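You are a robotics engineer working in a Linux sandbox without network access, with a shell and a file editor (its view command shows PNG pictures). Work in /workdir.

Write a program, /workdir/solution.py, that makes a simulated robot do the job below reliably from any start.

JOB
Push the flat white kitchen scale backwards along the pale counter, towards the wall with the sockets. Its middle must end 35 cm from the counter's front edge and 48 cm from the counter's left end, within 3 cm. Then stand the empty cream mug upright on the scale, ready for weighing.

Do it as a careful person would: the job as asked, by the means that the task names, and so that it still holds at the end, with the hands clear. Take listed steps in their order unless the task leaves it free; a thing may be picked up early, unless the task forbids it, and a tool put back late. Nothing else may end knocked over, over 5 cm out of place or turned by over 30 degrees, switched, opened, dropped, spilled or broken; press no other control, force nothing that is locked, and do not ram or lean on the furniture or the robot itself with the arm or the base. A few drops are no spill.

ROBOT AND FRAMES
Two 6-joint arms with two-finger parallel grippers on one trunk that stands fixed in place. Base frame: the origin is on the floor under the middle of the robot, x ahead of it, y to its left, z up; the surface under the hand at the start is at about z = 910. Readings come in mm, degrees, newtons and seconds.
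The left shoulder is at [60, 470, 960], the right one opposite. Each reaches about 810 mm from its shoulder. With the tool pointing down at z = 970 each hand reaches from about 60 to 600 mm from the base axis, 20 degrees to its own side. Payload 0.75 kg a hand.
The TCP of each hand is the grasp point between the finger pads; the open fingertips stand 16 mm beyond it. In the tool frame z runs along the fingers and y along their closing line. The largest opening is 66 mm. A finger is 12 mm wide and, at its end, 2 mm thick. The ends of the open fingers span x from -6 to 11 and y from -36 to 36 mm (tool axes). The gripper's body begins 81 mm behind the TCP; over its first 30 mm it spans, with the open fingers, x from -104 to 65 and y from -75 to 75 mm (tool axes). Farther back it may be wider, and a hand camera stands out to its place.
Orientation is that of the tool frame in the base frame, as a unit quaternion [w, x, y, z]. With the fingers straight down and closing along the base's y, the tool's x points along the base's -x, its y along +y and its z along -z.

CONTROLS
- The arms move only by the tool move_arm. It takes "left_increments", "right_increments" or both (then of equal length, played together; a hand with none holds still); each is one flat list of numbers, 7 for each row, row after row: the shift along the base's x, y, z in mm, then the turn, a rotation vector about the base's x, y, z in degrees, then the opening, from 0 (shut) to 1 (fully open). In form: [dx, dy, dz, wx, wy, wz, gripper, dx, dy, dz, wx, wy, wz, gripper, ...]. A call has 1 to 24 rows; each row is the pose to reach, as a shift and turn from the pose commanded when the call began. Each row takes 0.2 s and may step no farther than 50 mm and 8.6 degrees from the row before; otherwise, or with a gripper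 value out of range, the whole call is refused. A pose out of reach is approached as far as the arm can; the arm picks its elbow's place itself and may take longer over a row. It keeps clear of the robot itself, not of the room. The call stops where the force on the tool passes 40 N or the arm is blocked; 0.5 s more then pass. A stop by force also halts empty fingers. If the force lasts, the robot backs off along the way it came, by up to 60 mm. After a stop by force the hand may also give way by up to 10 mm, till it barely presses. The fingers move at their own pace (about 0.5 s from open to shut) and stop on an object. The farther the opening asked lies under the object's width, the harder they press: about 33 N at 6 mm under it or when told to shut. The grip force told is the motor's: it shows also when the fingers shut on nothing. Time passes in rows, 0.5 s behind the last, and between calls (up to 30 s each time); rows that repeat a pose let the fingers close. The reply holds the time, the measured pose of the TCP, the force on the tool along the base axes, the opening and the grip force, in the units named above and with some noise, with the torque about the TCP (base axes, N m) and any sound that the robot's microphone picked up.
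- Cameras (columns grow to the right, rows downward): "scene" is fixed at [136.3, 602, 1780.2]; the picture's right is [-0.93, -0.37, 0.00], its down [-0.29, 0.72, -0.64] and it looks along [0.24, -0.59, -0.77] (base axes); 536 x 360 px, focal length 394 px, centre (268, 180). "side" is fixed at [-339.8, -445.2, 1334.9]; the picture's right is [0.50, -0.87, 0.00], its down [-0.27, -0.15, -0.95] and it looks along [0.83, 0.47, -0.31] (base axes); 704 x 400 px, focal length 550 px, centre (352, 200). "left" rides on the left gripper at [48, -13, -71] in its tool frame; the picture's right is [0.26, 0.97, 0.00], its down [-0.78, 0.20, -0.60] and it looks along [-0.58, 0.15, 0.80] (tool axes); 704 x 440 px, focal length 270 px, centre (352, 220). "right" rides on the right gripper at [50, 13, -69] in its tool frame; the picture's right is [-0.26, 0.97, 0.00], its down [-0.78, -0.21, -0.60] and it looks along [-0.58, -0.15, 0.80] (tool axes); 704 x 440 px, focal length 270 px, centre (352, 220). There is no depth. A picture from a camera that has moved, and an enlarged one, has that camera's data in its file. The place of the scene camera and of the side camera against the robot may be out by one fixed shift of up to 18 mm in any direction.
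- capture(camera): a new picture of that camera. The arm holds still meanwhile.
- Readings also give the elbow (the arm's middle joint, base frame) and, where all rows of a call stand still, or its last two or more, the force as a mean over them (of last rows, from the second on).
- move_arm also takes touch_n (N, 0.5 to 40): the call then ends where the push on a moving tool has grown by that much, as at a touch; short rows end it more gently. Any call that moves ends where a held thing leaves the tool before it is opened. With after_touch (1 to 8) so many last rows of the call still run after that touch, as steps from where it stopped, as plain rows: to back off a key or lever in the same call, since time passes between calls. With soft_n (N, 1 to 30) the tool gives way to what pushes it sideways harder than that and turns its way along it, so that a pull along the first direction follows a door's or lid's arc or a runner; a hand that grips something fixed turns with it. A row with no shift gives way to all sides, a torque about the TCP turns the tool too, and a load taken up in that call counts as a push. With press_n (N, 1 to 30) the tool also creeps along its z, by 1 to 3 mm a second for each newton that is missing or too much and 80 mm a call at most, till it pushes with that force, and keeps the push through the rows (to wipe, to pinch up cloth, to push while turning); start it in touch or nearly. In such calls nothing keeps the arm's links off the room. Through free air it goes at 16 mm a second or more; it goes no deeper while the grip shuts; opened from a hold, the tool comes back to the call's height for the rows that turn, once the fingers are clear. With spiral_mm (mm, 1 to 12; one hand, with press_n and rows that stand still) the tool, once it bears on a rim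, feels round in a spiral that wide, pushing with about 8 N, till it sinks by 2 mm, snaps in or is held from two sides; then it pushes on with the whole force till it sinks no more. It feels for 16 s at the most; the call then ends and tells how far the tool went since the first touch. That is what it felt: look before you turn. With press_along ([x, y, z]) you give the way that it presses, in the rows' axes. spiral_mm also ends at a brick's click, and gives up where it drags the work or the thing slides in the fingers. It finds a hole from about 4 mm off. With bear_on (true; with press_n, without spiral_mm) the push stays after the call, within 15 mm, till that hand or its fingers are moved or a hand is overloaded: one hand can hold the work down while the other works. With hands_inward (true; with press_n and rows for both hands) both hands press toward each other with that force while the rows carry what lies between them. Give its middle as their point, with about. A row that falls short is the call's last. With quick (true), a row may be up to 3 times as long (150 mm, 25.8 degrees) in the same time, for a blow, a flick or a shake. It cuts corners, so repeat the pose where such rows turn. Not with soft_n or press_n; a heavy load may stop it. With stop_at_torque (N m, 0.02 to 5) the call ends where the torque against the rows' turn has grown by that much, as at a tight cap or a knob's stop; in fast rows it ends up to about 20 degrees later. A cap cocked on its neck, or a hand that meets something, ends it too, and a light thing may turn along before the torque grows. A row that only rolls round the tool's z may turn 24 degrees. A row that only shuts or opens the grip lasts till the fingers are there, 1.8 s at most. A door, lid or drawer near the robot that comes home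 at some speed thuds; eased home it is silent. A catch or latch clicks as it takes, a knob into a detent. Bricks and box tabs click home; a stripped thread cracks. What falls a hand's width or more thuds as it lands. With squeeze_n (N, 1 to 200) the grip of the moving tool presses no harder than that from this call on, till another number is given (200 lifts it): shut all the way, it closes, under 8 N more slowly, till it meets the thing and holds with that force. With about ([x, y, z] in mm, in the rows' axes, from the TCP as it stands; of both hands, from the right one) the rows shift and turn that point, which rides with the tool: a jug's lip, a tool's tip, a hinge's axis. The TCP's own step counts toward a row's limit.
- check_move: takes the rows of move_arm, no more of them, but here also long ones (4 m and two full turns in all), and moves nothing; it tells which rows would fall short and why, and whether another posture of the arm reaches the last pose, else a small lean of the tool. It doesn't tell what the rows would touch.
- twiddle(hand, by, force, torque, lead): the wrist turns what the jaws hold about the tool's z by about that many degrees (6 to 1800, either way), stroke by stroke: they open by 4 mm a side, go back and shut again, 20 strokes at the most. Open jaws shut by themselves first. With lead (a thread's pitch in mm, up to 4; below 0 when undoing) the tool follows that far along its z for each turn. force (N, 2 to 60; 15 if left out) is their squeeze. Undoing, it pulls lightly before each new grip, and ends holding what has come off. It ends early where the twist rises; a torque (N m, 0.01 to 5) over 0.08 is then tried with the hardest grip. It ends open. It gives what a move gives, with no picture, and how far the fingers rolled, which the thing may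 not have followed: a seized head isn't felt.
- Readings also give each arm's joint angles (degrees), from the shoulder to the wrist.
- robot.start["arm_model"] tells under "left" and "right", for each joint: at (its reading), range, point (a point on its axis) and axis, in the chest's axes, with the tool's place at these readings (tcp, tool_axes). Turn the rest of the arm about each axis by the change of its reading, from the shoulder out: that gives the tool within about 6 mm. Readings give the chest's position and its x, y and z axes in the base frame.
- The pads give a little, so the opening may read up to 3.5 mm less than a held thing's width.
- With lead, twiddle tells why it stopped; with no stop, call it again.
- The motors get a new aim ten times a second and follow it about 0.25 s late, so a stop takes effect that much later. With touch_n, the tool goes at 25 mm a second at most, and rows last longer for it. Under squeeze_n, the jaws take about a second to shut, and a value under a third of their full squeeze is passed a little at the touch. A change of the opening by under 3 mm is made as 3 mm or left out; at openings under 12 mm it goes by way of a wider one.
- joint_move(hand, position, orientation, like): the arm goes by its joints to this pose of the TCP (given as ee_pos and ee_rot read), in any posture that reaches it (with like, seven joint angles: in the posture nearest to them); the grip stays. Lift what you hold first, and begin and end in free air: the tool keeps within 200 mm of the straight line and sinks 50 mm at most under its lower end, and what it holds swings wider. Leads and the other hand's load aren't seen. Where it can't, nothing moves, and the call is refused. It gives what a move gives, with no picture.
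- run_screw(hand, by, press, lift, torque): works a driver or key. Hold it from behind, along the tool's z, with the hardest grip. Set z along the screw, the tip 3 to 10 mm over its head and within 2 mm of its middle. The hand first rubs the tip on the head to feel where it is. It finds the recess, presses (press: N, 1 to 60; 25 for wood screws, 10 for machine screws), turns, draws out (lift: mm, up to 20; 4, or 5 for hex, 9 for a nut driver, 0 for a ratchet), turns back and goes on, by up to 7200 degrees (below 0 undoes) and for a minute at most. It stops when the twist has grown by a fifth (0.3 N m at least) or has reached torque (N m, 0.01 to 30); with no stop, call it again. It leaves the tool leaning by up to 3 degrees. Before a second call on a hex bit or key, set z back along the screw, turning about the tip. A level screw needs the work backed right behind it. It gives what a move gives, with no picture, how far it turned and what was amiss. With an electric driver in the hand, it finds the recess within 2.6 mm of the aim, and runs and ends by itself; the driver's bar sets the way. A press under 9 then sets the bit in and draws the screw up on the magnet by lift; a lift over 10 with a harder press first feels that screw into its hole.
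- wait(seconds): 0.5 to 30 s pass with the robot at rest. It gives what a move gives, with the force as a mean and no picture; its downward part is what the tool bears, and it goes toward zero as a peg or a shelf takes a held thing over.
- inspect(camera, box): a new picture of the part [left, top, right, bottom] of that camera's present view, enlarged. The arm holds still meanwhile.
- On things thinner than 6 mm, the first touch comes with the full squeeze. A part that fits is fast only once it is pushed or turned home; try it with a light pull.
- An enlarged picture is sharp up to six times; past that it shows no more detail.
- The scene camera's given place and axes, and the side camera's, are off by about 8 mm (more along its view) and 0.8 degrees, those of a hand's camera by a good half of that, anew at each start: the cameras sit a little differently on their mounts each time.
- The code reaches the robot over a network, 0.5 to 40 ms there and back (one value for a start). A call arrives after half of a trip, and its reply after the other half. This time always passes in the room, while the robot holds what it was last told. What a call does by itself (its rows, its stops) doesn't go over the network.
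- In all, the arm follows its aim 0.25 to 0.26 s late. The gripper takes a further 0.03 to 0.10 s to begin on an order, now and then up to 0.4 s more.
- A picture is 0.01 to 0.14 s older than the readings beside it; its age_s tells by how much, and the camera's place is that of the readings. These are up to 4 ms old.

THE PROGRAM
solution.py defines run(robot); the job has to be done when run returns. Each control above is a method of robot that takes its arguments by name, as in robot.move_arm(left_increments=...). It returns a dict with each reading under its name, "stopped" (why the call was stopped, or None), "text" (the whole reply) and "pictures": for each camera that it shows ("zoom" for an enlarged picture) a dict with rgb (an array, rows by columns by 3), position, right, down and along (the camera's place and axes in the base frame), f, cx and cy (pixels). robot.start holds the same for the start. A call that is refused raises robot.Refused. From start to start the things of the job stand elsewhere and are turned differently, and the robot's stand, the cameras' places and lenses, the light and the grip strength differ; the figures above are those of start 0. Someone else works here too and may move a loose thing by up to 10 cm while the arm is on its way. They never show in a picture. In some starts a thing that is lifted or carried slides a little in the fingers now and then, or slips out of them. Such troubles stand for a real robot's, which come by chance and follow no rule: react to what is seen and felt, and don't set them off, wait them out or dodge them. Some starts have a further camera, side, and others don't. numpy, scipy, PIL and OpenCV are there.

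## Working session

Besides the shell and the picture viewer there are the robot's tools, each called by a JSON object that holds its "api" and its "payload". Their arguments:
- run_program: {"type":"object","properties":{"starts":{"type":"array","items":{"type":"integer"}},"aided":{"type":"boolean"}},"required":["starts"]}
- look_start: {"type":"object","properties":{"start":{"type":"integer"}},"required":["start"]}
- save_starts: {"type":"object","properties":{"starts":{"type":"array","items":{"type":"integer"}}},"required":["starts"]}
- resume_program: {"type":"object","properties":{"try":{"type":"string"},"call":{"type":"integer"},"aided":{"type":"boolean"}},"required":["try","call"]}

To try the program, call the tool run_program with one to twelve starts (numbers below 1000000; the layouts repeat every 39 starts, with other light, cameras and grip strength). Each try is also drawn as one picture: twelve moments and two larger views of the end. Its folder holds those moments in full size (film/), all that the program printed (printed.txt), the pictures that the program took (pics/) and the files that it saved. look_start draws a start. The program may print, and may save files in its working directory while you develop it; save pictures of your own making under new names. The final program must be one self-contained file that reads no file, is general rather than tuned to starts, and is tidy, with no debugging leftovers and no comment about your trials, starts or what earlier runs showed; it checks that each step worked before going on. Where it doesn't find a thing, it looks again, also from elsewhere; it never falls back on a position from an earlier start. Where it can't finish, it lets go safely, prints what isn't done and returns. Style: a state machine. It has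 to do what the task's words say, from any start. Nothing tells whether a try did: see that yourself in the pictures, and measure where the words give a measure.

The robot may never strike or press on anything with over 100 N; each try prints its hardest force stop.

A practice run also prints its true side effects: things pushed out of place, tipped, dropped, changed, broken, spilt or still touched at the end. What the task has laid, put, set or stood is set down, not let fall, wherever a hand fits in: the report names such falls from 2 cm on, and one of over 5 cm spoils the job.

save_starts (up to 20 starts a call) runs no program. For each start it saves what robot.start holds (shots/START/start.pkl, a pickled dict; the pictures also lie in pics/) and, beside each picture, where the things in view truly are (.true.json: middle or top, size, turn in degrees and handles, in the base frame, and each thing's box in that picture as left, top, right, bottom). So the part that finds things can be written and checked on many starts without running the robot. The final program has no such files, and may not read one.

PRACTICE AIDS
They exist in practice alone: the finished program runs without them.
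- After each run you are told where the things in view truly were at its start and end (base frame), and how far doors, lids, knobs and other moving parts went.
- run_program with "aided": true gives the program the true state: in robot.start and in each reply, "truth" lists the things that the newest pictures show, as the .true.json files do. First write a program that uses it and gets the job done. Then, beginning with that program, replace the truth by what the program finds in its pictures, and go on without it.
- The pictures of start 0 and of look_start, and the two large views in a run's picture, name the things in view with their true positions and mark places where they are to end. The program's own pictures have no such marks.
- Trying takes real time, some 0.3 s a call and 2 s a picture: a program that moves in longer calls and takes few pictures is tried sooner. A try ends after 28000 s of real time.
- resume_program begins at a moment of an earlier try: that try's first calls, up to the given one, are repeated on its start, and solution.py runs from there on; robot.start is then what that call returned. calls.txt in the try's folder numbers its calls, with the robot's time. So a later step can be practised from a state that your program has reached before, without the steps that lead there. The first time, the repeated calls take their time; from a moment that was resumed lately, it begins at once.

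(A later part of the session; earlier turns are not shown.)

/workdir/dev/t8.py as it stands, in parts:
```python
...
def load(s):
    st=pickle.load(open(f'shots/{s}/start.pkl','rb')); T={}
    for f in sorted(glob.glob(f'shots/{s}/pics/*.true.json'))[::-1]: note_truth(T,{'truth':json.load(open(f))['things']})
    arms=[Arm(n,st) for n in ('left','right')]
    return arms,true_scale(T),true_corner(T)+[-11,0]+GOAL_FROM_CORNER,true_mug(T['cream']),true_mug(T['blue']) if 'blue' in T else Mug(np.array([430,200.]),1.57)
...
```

```bash
cd /workdir && sed -n 420,860p solution.py
```

```text
        if len(marks) < 2:
            break
        fit = least_squares(lambda p: np.concatenate([mark_errors(*unpack(p), marks), p[3:] / CAMERA_SLACK]),
                            p, x_scale=[1, 1, 0.01, 1, 0.01, 0.01])
        p = fit.x
        if len(marks) > 2 and fit.cost < 9 and looks_like_scale(*unpack(p)):
            found = len(marks) + 0.5 * ("logo" in marks) - fit.cost / 5, *unpack(p), marks
    return found


def find_scale(view, around, reach):
    """The corrected view, the scale's place and its marks from the best fit in a hand's picture; or None."""
    places = [place for score, place in scale_candidates(view, around, reach)[:3] if score > 0.4]
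    fits = []
    for place, nod in product(places, rad([0, 4, -4, 8, -8])):
        fits += filter(None, [fit_scale(view, place, nod)])
        if fits and fits[-1][0] > len(SCALE_MARKS):
            break
    return max(fits, key=lambda fit: fit[0])[1:] if fits else None


# ---------------------------------------------------------------- finding the counter's corner

def edge_contrast(smooth, pixels, normals):
    """The change of colour across a contour; soft shading counts for little."""
    return steps(smooth, pixels, normals, 1.6) - 0.15 * steps(smooth, pixels, normals, 6.0)


def edge_map(view, smooth, frame, xs, ys, axis):
    """For points of the counter's plane: how surely an edge along one of the frame's axes passes there,
    with plain counter inside it, and whether the point is in sight."""
    pixels, normals = across(view, at_height(frame.outward(grid(xs, ys)), COUNTER_Z), turn(2, frame.yaw)[:, axis])
    seen = (pick(view.free, pixels + 6 * normals) > 0.99) & (pick(view.free, pixels - 14 * normals) > 0.99)
    change, inside = (norm(cv2.blur(step * seen[..., None], (1, 5) if axis == 0 else (5, 1))) for step in
                      (edge_contrast(smooth, pixels, normals), steps(smooth, pixels - 9 * normals, normals, 4.5)))
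    return np.clip((change - 0.025) / 0.05, 0, 1) * np.clip((0.2 - inside) / 0.1, 0, 1) * seen, seen


def share(sure, seen, axis, least):
    return sure.sum(axis) / np.maximum(seen.sum(axis), least)


def find_front(view, smooth, scale):
    """A point and the heading of the counter's front edge: the first long edge in front of the scale."""
    xs, ys, yaws = np.arange(-500.0, -20.0, 2.0), np.arange(-150.0, 400.0, 5.0), rad(span(10, 0.5))
    lines = np.array([share(*edge_map(view, smooth, Place(scale.xy, yaw), xs, ys, 1), 1, 40) for yaw in yaws])
    strong = np.flatnonzero(lines.max(0) > max(0.6, 0.75 * lines.max()))
    if not len(strong):
        return None
    near = slice(max(strong[-1] - 9, 0), strong[-1] + 1)
    k, i = np.unravel_index(np.argmax(blur(lines, 1.0)[:, near]), lines[:, near].shape)
    return Place(Place(scale.xy, yaws[k]).outward([xs[near][i], 0.0]), yaws[k])


def find_corner(view, smooth, front, mugs):
    """Where the front edge ends, to the left of the mugs, and another edge runs back from it; or None."""
    ys = np.arange(150.0, 900.0, 2.0)
    sure, seen = edge_map(view, smooth, front, span(8, 2), ys, 1)
    runs, known = sure.max(0) * seen.all(0), seen.all(0)
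    before = np.array([share(runs[max(j - 45, 0):j], known[max(j - 45, 0):j], 0, 20) for j in range(len(ys))])
    after = np.array([share(runs[j + 5:j + 85], known[j + 5:j + 85], 0, 25) for j in range(len(ys))])
    ends = share(*edge_map(view, smooth, front, np.arange(15.0, 200.0, 5.0), ys, 0), 0, 16)
    score = blur((ends + 0.5 * before - 0.5 * after)[None], 1.0)[0]
    score[ys < max((front.inward(mug.xy)[1] + 15 for mug in mugs), default=0)] = 0
    return Place(front.outward([0.0, ys[np.argmax(score)]]), front.yaw) if score.max() > 0.85 else None


def measure_counter(read, view, scale, marks, mugs):
    """Fits the scale, the counter's two edges and the camera together; the robot faces the counter squarely.

    read is the view as it was taken, view the one corrected by the scale's marks.
    Gives the view, the scale, the corner and how many mm the scale's distance from it may be off; or None."""
    tilt = np.array([view.pivot[2] - read.pivot[2], *rotation_vector(view.axes @ read.axes.T)[:2]])
    view = view.without(at_height(scale.outward(scale_outline(margin=8)), [[COUNTER_Z], [SCALE_Z]]))
    for mug in mugs:
        view = view.without(mug_body(mug))
    smooth = blur(view.tone, 0.8)
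    front = find_front(view, smooth, scale)
    corner = front and find_corner(view, smooth, front, mugs)
    if corner is None:
        return None
    local = np.concatenate([grid([0.0], -np.arange(15.0, 700.0, 8.0))[0],
                            grid(np.arange(20.0, 260.0, 5.0), [0.0])[:, 0]])
    on_front = local[:, 0] == 0
    tangents = np.where(on_front[:, None], [0.0, 1.0, 0.0], [1.0, 0.0, 0.0])

    def unpack(p):
        return view.corrected(p[5] * UP, [p[6], p[7], 0.0]).corrected(0.0, p[8] * UP), Place(p[:2], p[2]), p[3:5]

    def errors(p):
        seen, place, xy = unpack(p)
        misses = weight * ((seen.project(at_height(xy + local, COUNTER_Z)) - edges) * normals).sum(1)
        off_reading = (p[5:8] + tilt) / CAMERA_SLACK
        return np.concatenate([0.5 * np.arctan(misses), mark_errors(seen, place, marks), off_reading])

    squared = Place(view.pivot[:2], corner.yaw)
    p = np.array([*squared.xy + squared.inward(scale.xy), scale.yaw - corner.yaw,
                  *squared.xy + squared.inward(corner.xy), 0.0, 0.0, 0.0, -corner.yaw])
    for reach in (4, 2):
        pixels, normals = across(unpack(p)[0], at_height(p[3:5] + local, COUNTER_Z), tangents)
        edges, strength = nearest_edges(lambda q, n: norm(edge_contrast(smooth, q, n)), pixels, normals, reach)
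        free = pick(view.free, pixels + 5 * normals) * pick(view.free, pixels - 5 * normals) > 0.99
        weight = np.clip((strength - 0.03) / 0.06, 0, 1) * free
        fit = least_squares(errors, p, x_scale=[1, 1, 0.01, 1, 1, 1, 0.01, 0.01, 0.01])
        p = fit.x
    good = (weight > 0.3) & (np.abs(fit.fun[:len(local)]) < 0.4)
    if any(good[part].sum() < max(least, 0.5 * free[part].sum()) for part, least in ((on_front, 20), (~on_front, 10))):
        return None
    spread = np.linalg.inv(fit.jac.T @ fit.jac)
    doubt = np.sqrt(np.trace(spread[:2, :2] + spread[3:5, 3:5] - 2 * spread[:2, 3:5]))
    seen, place, xy = unpack(p)
    return replace(seen, free=read.free), place, xy, doubt


# ---------------------------------------------------------------- finding the mugs

def rim_candidates(view, around, reach, height):
    """Middles of circles as wide as a mug's rim at this height, the roundest first."""
    step = 1.5
    cells = around + grid(span(reach[0] + 45, step), span(reach[1] + 45, step))
    pixels = view.project(at_height(cells, height))
    free = cv2.erode((pick(view.free, pixels) > 0.99).astype(np.float32), np.ones((5, 5)))
    dx, dy = np.gradient(blur(pick(view.tone, pixels), 1.0), axis=(0, 1))
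    weight = free / ((dx ** 2 + dy ** 2).sum(-1) + 0.02 ** 2)
    offsets = grid(span(45, step), span(45, step))
    band = np.exp(-0.5 * ((norm(offsets) - MUG_RADIUS + MUG_WALL / 2) / 2.5) ** 2)
    band, twice = band / band.sum(), 2 * bearing(offsets)
    score = (cv2.filter2D((dx ** 2 - dy ** 2).sum(-1) * weight, -1, band * np.cos(twice))
             + cv2.filter2D((2 * dx * dy).sum(-1) * weight, -1, band * np.sin(twice)))
    score /= np.maximum(cv2.filter2D(free, -1, band), 0.6)
    peaks = np.argwhere((score == cv2.dilate(score, np.ones((15, 15)))) & (score > 0.15))
    return sorted(((score[tuple(p)], cells[tuple(p)]) for p in peaks), key=lambda c: -c[0])[:8]


def mug_body(mug):
    return at_height(mug.xy + (MUG_RADIUS + 2) * RING, [[mug.rim], [mug.rim - MUG_HEIGHT]])


def counter_tones(view, mug):
    points = at_height(mug.xy + np.concatenate([r * RING for r in (55, 80, 105, 130, 155)]), COUNTER_Z)
    return view.without(mug_body(mug)).tones(points[points[:, 0] > COUNTER_FRONT + 15])


def mug_kind(view, mug):
    """Tells "cream" from "other" mugs by their colours against the counter's; None if it is no mug."""
    around = counter_tones(view, mug)
    inside = view.tones(at_height(mug.xy + np.concatenate([r * RING for r in (24, 28, 32)]), mug.rim))
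    outside = view.tones(at_height(mug.xy + MUG_RADIUS * RING, [[mug.rim - 4], [mug.rim - 25], [mug.rim - 50]]))
    if min(len(around), len(inside), len(outside)) < 20:
        return None
    if np.median(grey(inside)) > np.median(grey(around)) - 0.25:
        return None
    yellower, greener = (np.percentile(tint(inside), 25) - np.median(tint(around)) for tint in (yellow, green))
    if greener > 0.02 and (yellower > 0.065 or mug.rim > COUNTER_Z + MUG_HEIGHT):
        return "cream"
    bluer = np.median(yellow(around)) - np.percentile(yellow(outside), 8)
    return "other" if greener < -0.02 and yellower > -0.08 and bluer > 0.13 else None


def find_handle(view, mug, sign):
    """The bearing of a handle that is more (sign 1) or less (-1) yellow than what lies beside it; or None."""
    angles = rad(np.arange(0, 360, 3))
    arc = np.array([[48, 12], [54, 13], [60, 16], [66, 23], [70, 33], [71, 45]])
    local = arc[:, None, :1] * [1, 0] + np.array([0, 13, -13])[:, None] * [0, 1]
    points = at_height(mug.xy + np.einsum("kij,abj->kabi", turn(2, angles)[:, :2, :2], local), mug.rim - arc[:, 1:])
    tint = sign * pick(yellow(blur(view.tone, 1.0)), view.project(points))
    seen = view.without(mug_body(mug)).sees(points).all(-1)
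    ridge = tint[..., 0] - (tint[..., 1:].max(-1) + tint[..., 1:].mean(-1)) / 2
    score = share(np.clip(ridge, -0.2, 0.2) * seen, seen, 1, 4)
    score = blur(np.tile(score, 3)[None], 1.5)[0, len(angles):-len(angles)]
    best = np.argmax(score)
    elsewhere = np.abs(wrap(angles - angles[best])) > rad(25)
    clear = score[best] > max(0.03, 2.2 * score[elsewhere].max()) and (seen.sum(1) >= 3).mean() > 0.6
    return wrap(angles[best]) if clear else None


def mug_contour(eye, mug):
    """Points and tangents of the edges that a mug shows to an eye, and which of them lie inside it.

    The tangents run so that the mug's middle is on the same side of all of them."""
    radial, tangents = at_height(RING, 0.0), at_height(RING @ [[0, -1], [1, 0]], 0.0)
    lip = at_height(mug.xy, mug.rim - MUG_WALL / 2) + (MUG_RADIUS - MUG_WALL / 2) * radial
    near_side = ((eye - lip) * radial).sum(1) > 0
    lip = lip + np.where(near_side, -1, 1)[:, None] * MUG_WALL / 2 * unit(np.cross(eye - lip, tangents))
    floor = at_height(mug.xy + (MUG_RADIUS - MUG_WALL) * RING, mug.rim - MUG_DEPTH)
    crossing = floor + (eye - floor) * MUG_DEPTH / (eye[2] - floor[0, 2])
    in_sight = norm(crossing[:, :2] - mug.xy) < MUG_RADIUS - 2.5 * MUG_WALL
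    parts = [(lip, tangents, near_side), (floor[in_sight], tangents[in_sight], np.ones(in_sight.sum(), bool))]
    offset = eye[:2] - mug.xy
    if norm(offset) > 2 * MUG_RADIUS:
        for side in (1, -1):
            flank = mug.xy + MUG_RADIUS * direction(bearing(offset) + side * np.arccos(MUG_RADIUS / norm(offset)))
            points = at_height(flank, mug.rim - np.arange(10.0, 80.0, 7.0))
            parts.append((points, np.tile(-side * UP, (len(points), 1)), np.zeros(len(points), bool)))
    return map(np.concatenate, zip(*parts))


def fit_mug(view, mug):
    """Refines a mug's place and the camera's height and tilt together. Gives view and mug, or None."""
    def unpack(p):
        return view.corrected(p[2] * UP, [p[3], p[4], 0.0]), replace(mug, xy=p[:2])

    def response(pixels, normals):
        return np.where(inner[:, None], 0.5 * steps(grey(smooth), pixels, normals, 1.2),
                        -steps(creaminess, pixels, normals, 1.2))

    def errors(p):
        misses = ((unpack(p)[0].project(points + at_height(p[:2] - now.xy, 0.0)) - edges) * normals).sum(1)
        return np.concatenate([np.arctan(weight * misses / (0.6 + 0.4 / size)), p[2:] / CAMERA_SLACK])

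    size = view.pixel_size(at_height(mug.xy, mug.rim))
    smooth = blur(view.tone, max(0.8, 0.6 / size))
    creaminess = np.tanh((yellow(smooth) - np.median(yellow(counter_tones(view, mug))) - 0.06) / 0.06) * 0.06
    p = np.array([*mug.xy, 0.0, 0.0, 0.0])
    for reach in (6.0, 4.0, 2.0):
        seen, now = unpack(p)
        points, tangents, inner = mug_contour(seen.position, now)
        pixels, normals = across(seen, points, tangents)
        edges, strength = nearest_edges(response, pixels, normals, max(reach / size, 2.0))
        free = pick(view.free, pixels + 3 * normals) * pick(view.free, pixels - 3 * normals) > 0.99
        weight = np.clip(strength / 0.04, 0, 1) * free
        fit = least_squares(errors, p, x_scale=[1, 1, 1, 0.01, 0.01])
        p = fit.x
    good = ((weight > 0.4) & (np.abs(fit.fun[:len(weight)]) < 0.7))[:len(RING)]
    return unpack(p) if good.sum() > max(18, 0.6 * free[:len(RING)].sum()) else None


def mug_droop(view, mug):
    """How much lower than it should a held mug hangs, from its near lip, which shows light against the shade inside."""
    near = RING[((view.position[:2] - mug.xy - MUG_RADIUS * RING) * RING).sum(1) > 0]
    drops = np.arange(-6.0, 21.0, 0.5)
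    lips = at_height(mug.xy + (MUG_RADIUS - MUG_WALL / 2) * near, mug.rim - drops[:, None])
    outside, inside = (pick(grey(blur(view.tone, 1.5)), view.project(lips + offset * UP)) for offset in (-1.5, 1.5))
    seen = view.sees(lips + 3 * UP)
    score = blur(share(np.clip(outside - inside, -0.25, 0.25) * seen, seen, 1, 5)[None], 2.0)[0]
    return drops[np.argmax(score)] if score.max() > 0.06 else 0.0


def find_mugs(view, scale, around, reach):
    """Pairs of kind and mug: those that stand on the counter, the clearest first, then one on the scale."""
    found = []
    for base, middle, extent in ((COUNTER_Z, around, reach), (SCALE_Z, scale.xy, (110, 110))):
        for score, xy in rim_candidates(view, middle, extent, base + MUG_HEIGHT):
            mug = Mug(xy, None, base + MUG_HEIGHT)
            stands = from_scale(scale, xy) > 0 if base == COUNTER_Z else from_scale(scale, xy) < 1.5 * FRAME_SLACK
            kind = mug_kind(view, mug) if score > 0.5 and stands else None
            if kind and all(norm(mug.xy - other.xy) > 1.7 * MUG_RADIUS for _, other in found):
                found.append((kind, replace(mug, yaw=find_handle(view, mug, 1 if kind == "cream" else -1))))
    return found


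def find_litter(view, scale, mugs):
    """Points of the small dark things that lie round the scale. Stains are brown and hardly show in the red."""
    view = view.without(at_height(scale.outward(scale_outline(margin=14)), [[COUNTER_Z], [SCALE_Z]]))
    for mug in mugs:
        view = view.without(at_height(mug.xy + (HANDLE_REACH + 10) * RING, [[mug.rim], [COUNTER_Z]]))
    cells = at_height(scale.outward(grid(span(190, 2), span(190, 2))), COUNTER_Z + 5)
    seen = view.sees(cells) & (cells[..., 0] > COUNTER_FRONT + 35)
    red = pick(blur(view.tone[..., 0], 0.7), view.project(cells)) * seen
    return cells[seen & (cv2.morphologyEx(red, cv2.MORPH_BLACKHAT, np.ones((23, 23))) > 0.38)][::3, :2]


# ---------------------------------------------------------------- the arms

def tool_axes(heading, tilt):
    """Fingers closing level, pointing along the heading and leaning by tilt from straight down."""
    return turn(2, heading) @ turn(1, np.pi - np.asarray(tilt, float))


def box_edges(low, high, spacing=14.0):
    corners = grid(*zip(low, high)).reshape(-1, 3)
    edges = [np.linspace(a, b, 2 + int(norm(b - a) / spacing))
             for a in corners for b in corners if (a < b).sum() == 1 and (a <= b).all()]
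    return np.unique(np.concatenate(edges), axis=0)


def finger_points(opening):
    tip, root = box_edges([-2, 0, 16], [9, 2, 17]), box_edges([-25, 6, -43], [29, 29, -42], 60)
    points = np.concatenate([np.linspace(tip, root, 5).reshape(-1, 3), box_edges([-20, 7, -76], [20, 29, -60], 60)])
    points = points + [0, opening / 2, 0]
    return np.concatenate([points, points * [1, -1, 1]])


def body_points(camera):
    """Points on the gripper's housing, its camera, its motor and the wrist."""
    return np.concatenate([box_edges([-20, -76, -100], [22, 76, -78], 20),
                           box_edges(camera - 12, camera + 12, 30),
                           box_edges([-104, -22, -135], [-30, 22, -92], 40),
                           box_edges([-30, -30, -215], [30, 30, -130], 90)])


def placed(points, position, axes):
    """Points given in tool axes, for each of the tool's poses."""
    return np.asarray(position)[..., None, :] + points @ np.swapaxes(axes, -1, -2)


def between(first, last, step):
    """Poses on the straight way from one pose to another, at most step mm and step / 6 degrees apart."""
    shift, twist = last[0] - first[0], rotation_vector(last[1] @ first[1].T)
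    count = int(np.ceil(max(norm(shift) / step, norm(twist) / rad(step / 6), 1)))
    return [(first[0] + k / count * shift, rotation(k / count * twist) @ first[1]) for k in range(1, count + 1)]


class Arm:
    """One arm's geometry and state. Joints: waist, shoulder, elbow, forearm roll, wrist pitch, wrist roll.

    Its joints are those of the motors. Its poses are the true ones as far as they are known:
    the readings, shifted and twisted by what pictures and touches have shown."""

    def __init__(self, name, start):
        model = start["arm_model"][name]
        points = np.array(model["point"]) + start["chest position"]
        upper = points[3] - points[1]
        self.name, self.side = name, 1 if name == "left" else -1
        self.shoulder = points[1]
        self.upper, self.fore = norm(upper), norm(points[5] - points[3])
        self.hand = norm(np.array(model["tcp"]) - model["point"][5])
        self.crank = np.arccos(upper[2] / self.upper) * np.sign(upper[0]) - rad(model["at"][1])
        self.limits = rad(np.delete(model["range"], 2, 0))
        self.limits[4, 0] = rad(10)
        self.shift, self.twist = np.zeros(3), np.eye(3)
        self.lag, self.sag = np.zeros((2, 6))
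        self.opening, self.calibrated, self.halted = FULL_OPENING, False, False
        self.read(start)
        self.aim, self.heading_for = self.reading, self.joints
        camera = View.of(start["pictures"][name])
        self.camera = replace(camera, position=(camera.position - self.position) @ self.axes,
                              axes=self.axes.T @ camera.axes)
        self.body = body_points(self.camera.position)
        self.view(start["pictures"][name])

    def read(self, reply):
        w, x, y, z = reply[self.name + "_ee_rot"]
        self.reading = np.array(reply[self.name + "_ee_pos"], float), Rotation.from_quat([x, y, z, w]).as_matrix()
        self.width, self.force = reply[self.name + "_width"], reply[self.name + "_force"]
        self.position, self.axes = self.as_true(*self.reading)
        self.joints = self.solve(self.position, self.axes)[0]

    def as_true(self, position, axes):
        return position + self.shift, self.twist @ axes

    def as_read(self, position, axes):
        return position - self.shift, self.twist.T @ axes

    def view(self, picture):
        """A picture of this hand's camera, placed by the arm's pose. The first good one sets the camera's mount."""
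        camera = replace(self.camera, tone=View.of(picture).tone)
        shift = None if self.calibrated or self.width < FULL_OPENING - 2 else mount_shift(camera)
        if shift is not None:
            self.camera, self.calibrated = replace(camera, position=camera.position + shift), True
        return replace(camera, position=self.position + self.axes @ self.camera.position, axes=self.axes @ camera.axes,
                       pivot=self.position, free=self.free_picture(self.width, 3 if self.calibrated else 20))

    def trust(self, view):
        """Takes the hand's true pose from a view of the present pose that was corrected by what it shows."""
        axes = view.axes @ self.camera.axes.T
        self.correct(view.position - axes @ self.camera.position, axes)

    def correct(self, position, axes):
        self.position, self.axes = position, axes
        self.shift, self.twist = position - self.reading[0], axes @ self.reading[1].T

    def distrust(self):
        """Goes back to the bare readings, as what was learnt holds only for postures like the one it was learnt in."""
        self.correct(*self.reading)

    def holds(self):
        return self.opening == 0 and 1.5 < self.width < 3 * MUG_WALL

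    def hull(self, opening=FULL_OPENING):
        return np.concatenate([finger_points(opening), self.body])

    def wrist(self, position, axes):
        position, axes = self.as_read(position, axes)
        return position - self.hand * axes[..., 2]

    def arm_joints(self, wrist):
        """The first three joints for a place of the wrist, and the reach left over there."""
        d = wrist - self.shoulder
        full = self.upper + self.fore
        length = np.clip(norm(d), 60.0, full - 0.1)
        inner = np.arccos((self.upper ** 2 + length ** 2 - self.fore ** 2) / (2 * self.upper * length))
        bend = np.arccos((length ** 2 - self.upper ** 2 - self.fore ** 2) / (2 * self.upper * self.fore))
        lean = np.arctan2(norm(d[..., :2]), d[..., 2]) - inner
        return np.stack([bearing(d), lean - self.crank, bend + self.crank], -1), full - norm(d)

    def solve(self, position, axes):
        """Joints for tool poses, and the room they leave: mm of reach or degrees to a joint's end."""
        first, spare = self.arm_joints(self.wrist(position, axes))
        m = np.swapaxes(turn(2, first[..., 0]) @ turn(1, first[..., 1] + first[..., 2]), -1, -2) @ self.twist.T @ axes
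        last = np.stack([np.arctan2(m[..., 1, 2], m[..., 0, 2]), np.arccos(np.clip(m[..., 2, 2], -1, 1)),
                         np.arctan2(m[..., 2, 1], -m[..., 2, 0])], -1)
        joints = np.concatenate([first, last], -1)
        ends = np.degrees(np.minimum(joints - self.limits[:, 0], self.limits[:, 1] - joints).min(-1))
        return joints, np.minimum(spare, 3 * ends)

    def pose(self, joints):
        q = np.moveaxis(joints, -1, 0)
        waist = turn(2, q[0])
        fore = waist @ turn(1, q[1] + q[2])
        axes = fore @ turn(2, q[3]) @ turn(1, q[4]) @ turn(2, q[5])
        elbow = self.shoulder + self.upper * (waist @ turn(1, q[1] + self.crank))[..., 2]
        return self.as_true(elbow + self.fore * fore[..., 2] + self.hand * axes[..., 2], axes)

    def line(self, position, axes, step=25.0):
        """Joints along a straight way to a pose."""
        return np.array([self.solve(*pose)[0] for pose in between(self.pose(self.heading_for), (position, axes), step)])

    def swing(self, position, axes):
        """Joints along a way to a pose on which the hand stays in the free air over the counter's front."""
        share = np.linspace(0, 1, 200)[:, None]
        wrist = (1 - share) * self.wrist(self.position, self.axes) + share * self.wrist(position, axes)
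        joints = self.joints + share * (self.solve(position, axes)[0] - self.joints)
        joints[:, :3] = self.arm_joints(wrist)[0]
        hull = placed(self.hull(), *self.pose(joints))
        too_low, too_far = FREE_AIR_Z - hull[..., 2].min(1), hull[..., 0].max(1) - FREE_AIR_X
        for axis, sense, excess in ((2, 1, too_low), (0, -1, too_far)):
            allowed = (1 - share[:, 0]) * max(excess[0], 0) + share[:, 0] * max(excess[-1], 0)
            wrist[:, axis] += sense * np.maximum(excess - allowed, 0)
        joints[:, :3] = self.arm_joints(wrist)[0]
        places, turns = self.pose(joints)
        effort = np.maximum(norm(np.diff(places, axis=0)) / 36,
                            norm(rotation_vector(turns[1:] @ turns[:-1].swapaxes(1, 2))) / rad(6))
        effort = np.concatenate([[0], np.cumsum(effort + 1e-9)])
        count = int(np.ceil(effort[-1])) + 1
        marks = np.minimum(np.arange(1, count + 1) - 0.5, count - 1) / (count - 1) * effort[-1]
        return np.stack([np.interp(marks, effort, column) for column in joints.T], -1)

    def play(self, joints):
        """By how much friction holds each joint back; in the shoulder it grows with the arm's stretch."""
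        stretch = self.upper * np.sin(joints[1] + self.crank) + self.fore * np.sin(joints[1] + joints[2])
        return rad([0.2, np.interp(stretch, [150, 560], [0.55, 1.2]), 0.55, 0.15, 0.2, 0.15])

    def aims(self, path):
        """The poses to command for a path, each joint led by its sag and by the play that friction leaves."""
        aims = [self.aim]
        for joints in path:
            self.lag = np.clip(self.lag + 8 * (joints - self.heading_for), -self.play(joints), self.play(joints))
            aims += between(aims[-1], self.as_read(*self.pose(joints + self.lag + self.sag)), 48.0)
            self.heading_for = joints
        return aims[1:]
```

```bash
cd /workdir && sed -n 860,1275p solution.py
```

```text
        return aims[1:]

    def rows(self, aims):
        """The flat rows of one move_arm call."""
        (origin, origin_axes), self.aim = self.aim, aims[-1]
        return [float(number) for position, axes in aims for number in
                (*(position - origin), *np.degrees(rotation_vector(axes @ origin_axes.T)), self.opening / FULL_OPENING)]

    def learn_sag(self):
        """Takes what the arm stands off its command now as the lead that it needs from here on.

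        After a stop it is the command that is in doubt, not the sag."""
        if self.halted:
            self.aim = self.as_read(*self.pose(self.joints + self.lag + self.sag))
        self.sag = self.solve(*self.as_true(*self.aim))[0] - self.joints - self.lag
        self.heading_for, self.halted = self.joints, False

    def halt(self):
        """After a stop the robot holds the arm about where it stands."""
        self.aim, self.heading_for, self.halted = self.reading, self.joints, True

    def free_picture(self, opening, slack):
        """One where the camera's picture isn't covered by the fingers."""
        free = np.ones(self.camera.free.shape, np.uint8)
        for side in (1, -1):
            finger = FINGER + [0, (opening - FULL_OPENING) / 2, 0]
            root = finger[[0, 0, 3, 3]] + [[4, 0, -4], [0, 0, -25], [-2, 0, -6], [5, 0, -50]]
            cv2.fillConvexPoly(free, self.camera.outline(np.concatenate([finger, root]) * [1, side, 1]), 0)
        return cv2.erode(free, np.ones((2 * slack + 1,) * 2, np.uint8)).astype(np.float32)

    def margins(self, positions, axes, points):
        """By how many degrees these points would lie clear of the fingers and the picture's border, for each pose."""
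        camera = self.camera
        free = np.pad(self.free_picture(self.width, 0)[1:-1, 1:-1], 1).astype(np.uint8)
        pixels = camera.project((points - positions[:, None]) @ axes)
        stretch = (1 + (norm(pixels - camera.centre) / camera.focal) ** 2) ** 0.8
        return np.degrees(pick(cv2.distanceTransform(free, cv2.DIST_L2, 3), pixels) / camera.focal / stretch)

    def easy(self, positions, axes):
        """Those of the poses that the arm takes with ease."""
        joints, spare = self.solve(positions, axes)
        keep = (spare > 15) & (np.abs(joints[:, 3]) < rad(100)) & (np.abs(joints[:, 5]) < rad(160))
        return positions[keep], axes[keep]

    def lookouts(self, target, low, high, count=200000):
        """Poses with the camera in a box, looking more or less at the target."""
        random = np.random.default_rng(0)
        eyes = random.uniform(low, high, (count, 3))
        along = unit(unit(target - eyes) + random.normal(0, 0.25, (count, 3)))
        right = unit(np.cross(along, at_height(direction(random.uniform(-np.pi, np.pi, count)), 0.0)))
        axes = np.stack([right, np.cross(along, right), along], -1) @ self.camera.axes.T
        return self.easy(eyes - axes @ self.camera.position, axes)

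    def poses_over(self, position, axes, low, high, count=20000):
        """Poses over a given one by low to high mm, turned only a little against it."""
        random = np.random.default_rng(0)
        return self.easy(position + random.uniform([-120, -120, low], [120, 120, high], (count, 3)),
                         rotation(random.normal(0, rad(9), (count, 3))) @ axes)


# ---------------------------------------------------------------- planning

BACK_X, LANE_HALF_WIDTH, LANE_FLARE = FREE_AIR_X + 30, 175.0, 90.0


@dataclass
class Room:
    """What the hands have to keep clear of. The back of the counter, where the appliances stand,
    counts as taken but for a lane to the scale's goal. litter holds points of flat things near the scale."""
    goal: np.ndarray = None
    mugs: tuple = ()
    glare: np.ndarray = None
    litter: tuple = ()

    def clearance(self, points):
        """For each set of points, the least distance of them from the mugs and the back of the counter."""
        return np.minimum(self.back_clearance(points), self.mug_clearance(points))

    def back_clearance(self, points):
        ahead = BACK_X - points[..., 0]
        lane = -np.inf if self.goal is None else LANE_HALF_WIDTH - np.abs(points[..., 1] - self.goal[1])
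        return np.maximum(np.maximum(ahead, lane), (ahead + lane + LANE_FLARE) / np.sqrt(2)).min(-1)

    def litter_clearance(self, points):
        low = points[points[..., 2] < COUNTER_Z + 17][:, None, :2]
        return norm(low - np.reshape(self.litter, (-1, 2))).min(initial=1e3)

    def mug_clearance(self, points):
        least = np.full(points.shape[:-2], 1e3)
        for mug in self.mugs:
            least = np.minimum(least, mug.distance(points).min(-1))
        return least

    def hides(self, eyes, points):
        """For each eye and each point, whether a mug stands between them or the lamp's glare lies on the point."""
        hidden = np.zeros((len(eyes), len(points)), bool)
        if self.glare is not None:
            hidden |= norm(unit(points - eyes[:, None]) - unit(self.glare - eyes)[:, None]) < rad(10)
        for mug in self.mugs:
            rays = eyes[:, None] - points
            level = rays[..., :2] * np.clip((mug.rim - points[:, 2]) / rays[..., 2], 0, 1)[..., None]
            nearest = np.clip(((mug.xy - points[:, :2]) * level).sum(-1) / (norm(level) ** 2 + 1e-6), 0, 1)
            gaps = norm(points[:, :2] + nearest[..., None] * level - mug.xy)
            hidden |= (gaps < MUG_RADIUS + 6) & (points[:, 2] < mug.rim - 35)
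        return hidden


def in_free_air(hull):
    return (hull[..., 2].min(-1) >= FREE_AIR_Z - 1) & (hull[..., 0].max(-1) <= FREE_AIR_X + 1)


def way_out(arm, room, position, axes):
    """Where the best straight way from a pose into the free air ends; the hand isn't turned on it."""
    hull = placed(arm.hull(), position, axes)
    if in_free_air(hull):
        return position
    angles = grid(bearing(arm.shoulder - position) + rad(span(75, 15)), rad(np.arange(20, 91, 10))).reshape(-1, 2)
    ways = at_height(direction(angles[:, 0]) * np.cos(angles[:, 1:]), np.sin(angles[:, 1]))
    lengths = np.maximum((FREE_AIR_Z - hull[:, 2].min()) / ways[:, 2],
                         (hull[:, 0].max() - FREE_AIR_X) / np.maximum(-ways[:, 0], 0.01))
    shifts = (lengths[:, None] * np.linspace(0, 1, 13)[1:])[..., None] * ways[:, None]
    spare = arm.solve(position + shifts, axes)[1].min(1)
    clear = np.minimum(room.clearance(hull + shifts[:, :, None]), 30)
    return position + shifts[np.argmax(clear.min(1) + clear.mean(1) + 3 * np.minimum(spare, 8) - lengths / 30), -1]


def choose_lookout(arm, room, poses, needed, wanted, tried, cost):
    """The best of these poses for a picture that shows the needed points, and many of the wanted ones; or None.

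    cost(eyes, axes) tells what else speaks against a pose; places near the eyes tried before are shunned."""
    positions, axes = poses
    if not len(positions):
        return None
    eyes = positions + axes @ arm.camera.position
    margins = np.minimum(arm.margins(positions, axes, needed), 7) * ~room.hides(eyes, needed)
    seen = (arm.margins(positions, axes, wanted) > 3) & ~room.hides(eyes, wanted)
    costs = (cost(eyes, axes) + (7 - margins.min(1)) / 3 + (7 - margins.mean(1)) - 2 * seen.mean(1)
             + 0.15 * np.abs(arm.solve(positions, axes)[0] - arm.joints).sum(1))
    for eye in tried:
        costs += 3 * (norm(eyes - eye) < 0.25 * (eye[2] - COUNTER_Z))
    for k in np.argsort(costs)[:3000]:
        hull = placed(arm.hull(), positions[k], axes[k])
        if room.clearance(hull) > 20 and hull[:, 2].min() > SCALE_Z + 40:
            return positions[k], axes[k]
    return None


def scale_marks(scale):
    corners = grid([-98.0, -74.0], [-66.0, 32.0]).reshape(-1, 2)
    return at_height(scale.outward(np.concatenate([corners, [DISPLAY, LOGO + [0, 21], LOGO - [0, 21]]])), SCALE_Z)


def survey_pose(arm, room, scale, corner, tried):
    """A pose high up, about midway between the scale and the counter's corner, that shows them both."""
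    needed = np.concatenate([scale_marks(scale), at_height(corner + [[0, 0], [80, 0], [0, -120]], COUNTER_Z)])
    edges = corner + [[0, -200], [0, -280], [0, -360], [0, -440], [130, 0], [180, 0], [0, 70], [80, 70]]
    wanted = at_height(np.concatenate([edges, scale.outward([[-130, -140], [-40, -150]])]), COUNTER_Z)
    middle = (scale.xy[1] + corner[1]) / 2
    poses = arm.lookouts(np.concatenate([needed, wanted]).mean(0), [COUNTER_FRONT + 25, middle - 200, 1200],
                         [COUNTER_FRONT + 140, middle + 200, 1460])
    return choose_lookout(arm, room, poses, needed, wanted, tried,
                          lambda eyes, _: np.abs(eyes[:, 1] - middle) / 200 + np.maximum(1330 - eyes[:, 2], 0) / 100)


def overhead_pose(arm, room, needed, wanted, tried):
    """A pose for a steep look down at some points."""
    middle = needed.mean(0)
    poses = arm.lookouts(middle, middle + [-300, -200, 180], middle + [120, 350, 380])
    return choose_lookout(arm, room, poses, needed, wanted, tried, lambda eyes, _: norm(eyes[:, :2] - middle[:2]) / 120)


def close_pose(arm, room, position, axes, needed, heights, tried):
    """A pose much like the given one, some way over it, from which the needed points are in sight."""
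    def cost(eyes, others):
        shift = eyes - others @ arm.camera.position - position
        return norm(shift[:, :2]) / 90 + shift[:, 2] / 120 + norm(rotation_vector(others @ axes.T)) / rad(16)

    return choose_lookout(arm, room, arm.poses_over(position, axes, *heights), needed, needed, tried, cost)


# ---------------------------------------------------------------- planning the pushes

PUSH_Z, LITTER_GAP = COUNTER_Z + 7.5, 16.0
TIP_FRONT, TIP_BACK = FINGER[2] * [1, 0, 1], FINGER[1] * [1, 0, 1]

# The fingers' way down to the scale, and away from it: mm ahead of the first touch, mm over the pushing height.
RUN_UP = np.array([[-40.0, 42.0], [-26.0, 14.0], [-14.0, 2.0]])
RUN_OUT = np.array([[-10.0, 22.0], [-30.0, 48.0]])

# The scale may veer; a long push leaves this much for one that corrects it.
LAST_PUSH = 70.0


@dataclass
class Hold(Place):
    """A way to set the open fingers against the scale so that it can't turn, in its axes:
    the middle between the tips and their heading, the way that the scale then goes, and what speaks against it."""
    way: float = 0.0
    cost: float = 0.0


def scale_holds():
    """The holds against the scale's front or sides, and astride its front corners."""
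    holds = []
    for way, offset in product(rad([0, 90, -90]), (0, -18, 18)):
        middle = Place(-SCALE_HALF * direction(way), way).outward([0.0, offset])
        holds.append(Hold(middle, way, way, abs(way) / 2 + abs(offset) / 30))
    for side, heading in product((1, -1), rad(np.arange(24, 67, 6))):
        gap = FULL_OPENING * direction(heading)[::-1]
        holds.append(Hold((gap / 2 - SCALE_HALF) * [1, side], side * heading, side * bearing(SCALE_HALF - gap),
                          (heading / rad(24) - 45 / 24) ** 8))
    return holds


@dataclass
class Push:
    arm: Arm
    hold: Hold
    tilt: float
    length: float
    on_top: bool = False
    cost: float = np.inf
    start: np.ndarray = None

    def pose(self, scale, along, height=0.0):
        """The tool's pose so far from its first touch. It comes at a side squarely, at a corner aslant."""
        axes, along = tool_axes(scale.yaw + self.hold.yaw, self.tilt), np.asarray(along, float)[..., None]
        approach, way = direction(scale.yaw + np.array([rad(45) * round(self.hold.yaw / rad(45)), self.hold.way]))
        tips = scale.outward(self.hold.xy) + along * np.where(along < 0, approach, way)
        return at_height(tips - (axes @ TIP_FRONT)[:2], PUSH_Z + height - (axes @ (TIP_FRONT + TIP_BACK))[2] / 2), axes

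    def poses(self, scale):
        """The poses of the whole push: the run-up, the stroke and the touch that finds the height."""
        stroke = grid(np.linspace(0, self.length, 2 + int(self.length / 25)), [0.0])[:, 0]
        positions, axes = self.pose(scale, *np.concatenate([RUN_UP, stroke]).T)
        return np.concatenate([positions, [self.touch_pose(scale)[0]]]), axes

    def touch_pose(self, scale):
        """The fingertips on the counter before the scale or, where there is no room, on its bare top."""
        position, axes = self.pose(scale, -28.0)
        if self.on_top:
            return at_height(scale.outward([-54.0, 0.0]), SCALE_Z) - axes @ TIP_BACK, axes
        return at_height(position[:2], COUNTER_Z - (axes @ TIP_BACK)[2]), axes

    def litter_clearance(self, room, scale):
        return room.litter_clearance(placed(finger_points(FULL_OPENING), *self.poses(scale)))


def plan_leg(arms, room, scale, hold, length):
    """One straight push as it is best made, or None if it can't be."""
    shifts = np.linspace(0, length, 2 + int(length / 20))[:, None, None] * direction(scale.yaw + hold.way)
    outline = np.linspace(scale_outline(16), np.roll(scale_outline(16), 1, 0), 9).reshape(-1, 2)
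    swept = at_height(scale.outward(outline) + shifts, SCALE_Z)
    mugs, back = room.mug_clearance(swept), room.back_clearance(swept)
    if mugs.min() < min(10, mugs[0] - 1) or mugs.min() <= 0 or back.min() < min(0, back[0] - 1):
        return None
    best = None
    for arm, tilt in product(arms, rad(np.arange(0, 43, 6))):
        push = Push(arm, hold, tilt, length)
        tips = placed(FINGER[1] * [[1, 1, 1], [1, -1, 1]], *push.touch_pose(scale))
        push.on_top = tips[:, 0].max() < COUNTER_FRONT + 22 or room.litter_clearance(tips) < 25
        positions, axes = push.poses(scale)
        joints, spare = arm.solve(positions, axes)
        push.cost = (tilt / rad(24) - 0.7) ** 2 + max(50 - spare.min(), 0) / 25 + max(25 - mugs.min(), 0) / 25
        if spare.min() > 10 and np.abs(joints[:, 5]).max() < rad(145) and (not best or push.cost < best.cost):
            clear = room.clearance(placed(arm.hull(), positions, axes)).min()
            push.cost += max(30 - clear, 0) / 10 + max(LITTER_GAP - push.litter_clearance(room, scale), 0) ** 2 / 15
            if clear > 10 and (not best or push.cost < best.cost):
                best = push
    return best


def push_sequences(scale, goal):
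    """Single pushes and pairs of them that end at the goal or near it, with the cost of each, the cheapest first.

    A very short first push may do nothing, and a long last one that goes far sideways leaves no way to correct it."""
    holds, sequences, worst_miss = scale_holds(), [], min(norm(goal - scale.xy) - 5, GOAL_TOLERANCE - 3)
    ways = direction(scale.yaw + np.array([hold.way for hold in holds]))
    wanted = goal - scale.xy + np.concatenate([[[0, 0]], 10 * RING[::6], 18 * RING[3::6], 25 * RING[::4]])
    for chosen in map(list, [*permutations(range(len(holds)), 1), *permutations(range(len(holds)), 2)]):
        if len(chosen) == 1 or abs(np.linalg.det(ways[chosen])) > 0.25:
            lengths = wanted @ np.linalg.pinv(ways[chosen])
            misses = norm(scale.xy + lengths @ ways[chosen] - goal)
            steepness = max(abs(holds[chosen[-1]].way) - rad(38), 0) / rad(6)
            costs = (sum(1 + holds[k].cost for k in chosen) + (misses / 6) ** 2
                     + min(steepness, 2) ** 2 * lengths[:, -1] / 130 + np.maximum(30 - lengths[:, :-1], 0).sum(1) / 10)
            for i in np.flatnonzero((lengths.min(1) > 8) & (misses < worst_miss)):
                sequences.append((costs[i], [(holds[k], length) for k, length in zip(chosen, lengths[i])]))
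    return sorted(sequences, key=lambda sequence: sequence[0])


def plan_push(arms, room, scale, most=np.inf):
    """The first of the pushes to the goal, with the cost of all; None unless that is under most."""
    best, too_long = None, {}
    for cost, legs in push_sequences(scale, room.goal):
        place, pushes = scale, []
        for hold, length in legs:
            end = Place(place.xy + length * direction(scale.yaw + hold.way), scale.yaw)
            key = id(hold), *(np.round(end.xy) if pushes else ())
            if cost >= most or length >= too_long.get(key, np.inf):
                break
            push = plan_leg(arms, room, place, hold, length)
            if push is None:
                too_long[key] = length
                break
            cost, place, pushes = cost + push.cost, end, pushes + [push]
        if len(pushes) == len(legs) and cost < most:
            best, most = replace(pushes[0], cost=cost), cost
            if len(legs) == 1 and best.length > 2 * LAST_PUSH:
                best.length -= LAST_PUSH
    return best


# ---------------------------------------------------------------- planning the mug's way

CARRY_GAP, LEAST_SPARE = 17.0, 22.0


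@dataclass
class Pinch:
    """A grip on a mug's wall, one finger inside, on the hand's left (side 1) or right; the hand leans along it."""
    arm: Arm
    side: int
    tilt: float

    def pose(self, xy, rim, heading):
        axes = tool_axes(heading, self.tilt)
        wall = (MUG_RADIUS - MUG_WALL / 2) * direction(heading + self.side * np.pi / 2)
        depth = np.interp(self.tilt, rad([20, 45]), [15.0, 9.0])
        return at_height(xy + wall + 7 * np.tan(self.tilt) * direction(heading), rim - depth) - axes @ [3, 0, 2], axes

    def held(self):
        """The mug where it should hang in the hand as that stands now."""
        middle = self.arm.position - self.pose(np.zeros(2), 0.0, bearing(self.arm.axes[:, 1]) - np.pi / 2)[0]
        return Mug(middle[:2], None, middle[2])

    def clear_of(self, position, axes):
        """The pose with the fingers just drawn out of the mug, from that of the grip."""
        back = 10 * np.tan(self.tilt) * direction(bearing(axes[..., 1]) - np.pi / 2)
        return position + at_height(-back, 42.0), axes


@dataclass
class Carry:
    pinch: Pinch
    heading: float
    turn: float
    via: np.ndarray
    target: Mug
    cost: float

    def way(self, mug, scale):
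        """Middles, rim heights and headings from over the mug's place to over its target, low over what lies below."""
        stops = np.array([mug.xy, self.via, self.target.xy])
        marks = np.concatenate([[0], np.cumsum(norm(np.diff(stops, axis=0)) + 1e-6)])
        along = np.linspace(0, marks[-1], 2 + int(max(marks[-1] / 18, abs(self.turn) / rad(5))))
        xy = np.stack([np.interp(along, marks, column) for column in stops.T], -1)
        below = np.interp(from_scale(scale, xy) - MUG_RADIUS, [20, 65], [SCALE_Z, COUNTER_Z])
        return xy, below + CARRY_GAP + MUG_HEIGHT, self.heading + self.turn * along / marks[-1]


def carried_points(xy, rims, yaws):
    """Points low on the outline of a mug with its handle, for each of its places."""
    handle = np.array([[HANDLE_REACH], [60.0]]) * direction(yaws)[:, None]
    outline = np.concatenate([np.broadcast_to(MUG_RADIUS * RING[::3], (len(xy), 16, 2)), handle], 1)
    return at_height(xy[:, None] + outline, rims[:, None] - 60)


def pinch_costs(pinch, room, mug, headings, least_spare):
    """What speaks against each heading for a pinch on a mug that stands in a place.

    An arm near its full stretch is hard to steer, and its friction then reads as a large force."""
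    arm, costs = pinch.arm, np.full(len(headings), np.inf)
    positions, axes = pinch.pose(mug.xy, mug.rim, headings)
    joints, spare = arm.solve(positions, axes)
    for higher in ((positions + CARRY_GAP * UP, axes), pinch.clear_of(positions, axes)):
        spare = np.minimum(spare, arm.solve(*higher)[1])
    able = (spare > least_spare) & (np.abs(joints[:, 5]) < rad(140)) & (np.abs(joints[:, 3]) < rad(100))
    if mug.yaw is not None:
        able &= np.abs(wrap(headings + pinch.side * np.pi / 2 - mug.yaw)) > rad(45)
    hull = placed(arm.hull(), positions[able], axes[able])
    clear = room.clearance(hull)
    if mug.yaw is not None:
        clear = np.minimum(clear, mug.handle_distance(hull).min(-1) + 4)
    strain = (np.maximum(36 - spare[able], 0) / 13) ** 2
    costs[able] = np.where(clear > 10, np.maximum(28 - clear, 0) / 12 + strain, np.inf)
    return costs


def plan_carry(arms, room, scale, mug, targets):
    """The best way to take the mug to one of the targets (pairs of a cost and a place); or None.

    The room must not hold this mug itself."""
    headings, options = rad(np.arange(-180, 180, 6.0)), []
    for arm, side, tilt in product(arms, (1, -1), rad(np.arange(6, 49, 3))):
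        pinch = Pinch(arm, side, tilt)
        picks = pinch_costs(pinch, room, mug, headings, LEAST_SPARE) + (tilt / rad(26)) ** 3
        if np.isfinite(picks).any():
            for cost, target in targets:
                turns = wrap(headings - headings[:, None])
                costs = cost + picks[:, None] + pinch_costs(pinch, room, target, headings, 6) + np.abs(turns) / rad(150)
                for i in np.argsort(costs.min(1))[:6]:
                    j = np.argmin(costs[i])
                    options.append(Carry(pinch, headings[i], turns[i, j], mug.xy, target, costs[i, j]))
    for carry in sorted((c for c in options if c.cost < np.inf), key=lambda c: c.cost)[:150]:
        end, midway, arm = carry.target.xy, (mug.xy + carry.target.xy) / 2, carry.pinch.arm
        for via in np.array([midway, [min(mug.xy[0], COUNTER_FRONT + 175), end[1] + 50],
                             [COUNTER_FRONT + 55, midway[1]]]):
            carry.via = via
            xy, rims, heading = carry.way(mug, scale)
            positions, axes = carry.pinch.pose(xy, rims, heading)
            joints, spare = arm.solve(positions, axes)
            load = room.clearance(carried_points(xy, rims, mug.yaw + heading - carry.heading))
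            if (spare.min() > 4 and np.abs(np.diff(joints, axis=0)).max() < rad(20)
                    and load.min() > min(15, load[0] - 1)
                    and room.clearance(placed(arm.hull(MUG_WALL), positions, axes)).min() > 10):
```

```bash
cd /workdir && mkdir -p v && python - <<'E'
import cv2,numpy as np
ims=[]
for n in '143 148 150 156 159 161 163 174 178'.split():
    im=cv2.imread(f'runs/020_start22/pics/{n}_left.png'); cv2.putText(im,n,(4,24),0,0.8,(0,255,255),2); ims.append(im)
cv2.imwrite('v/a.png',cv2.resize(np.vstack([np.hstack(ims[i:i+3]) for i in range(0,9,3)]),None,fx=.7,fy=.7,interpolation=cv2.INTER_AREA))
E
for n in 148 150 156 159 161 163; do python -c "
import json;d=json.load(open('runs/020_start22/pics/${n}_left.json'));print($n,d)"; done
```

```text
148 {'position': [430.1, 456.6, 1104.8], 'right': [0.7798, 0.6114, -0.1343], 'down': [0.3292, -0.218, 0.9188], 'along': [0.5325, -0.7607, -0.3712], 'f': 270.2, 'cx': 352.0, 'cy': 220.0, 'age_s': 0.029}
150 {'position': [430.5, 450.8, 1063.7], 'right': [0.8036, 0.5688, -0.175], 'down': [0.2529, -0.0602, 0.9656], 'along': [0.5387, -0.8203, -0.1923], 'f': 270.2, 'cx': 352.0, 'cy': 220.0, 'age_s': 0.043}
156 {'position': [437.9, 444.8, 1047.2], 'right': [0.8093, 0.5667, -0.1546], 'down': [0.2348, -0.0707, 0.9694], 'along': [0.5385, -0.8208, -0.1903], 'f': 270.2, 'cx': 352.0, 'cy': 220.0, 'age_s': 0.025}
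159 {'position': [471.7, 381.9, 1063.6], 'right': [0.7416, 0.6495, -0.1681], 'down': [0.2475, -0.0319, 0.9684], 'along': [0.6235, -0.7598, -0.1844], 'f': 270.2, 'cx': 352.0, 'cy': 220.0, 'age_s': 0.031}
161 {'position': [508.6, 318.9, 1072.4], 'right': [0.6466, 0.7425, -0.1747], 'down': [0.2639, -0.003, 0.9645], 'along': [0.7157, -0.6698, -0.1978], 'f': 270.2, 'cx': 352.0, 'cy': 220.0, 'age_s': 0.037}
163 {'position': [539.8, 269.9, 1077.9], 'right': [0.5772, 0.7941, -0.1903], 'down': [0.2726, 0.0323, 0.9615], 'along': [0.7698, -0.6069, -0.1979], 'f': 270.2, 'cx': 352.0, 'cy': 220.0, 'age_s': 0.052}
```

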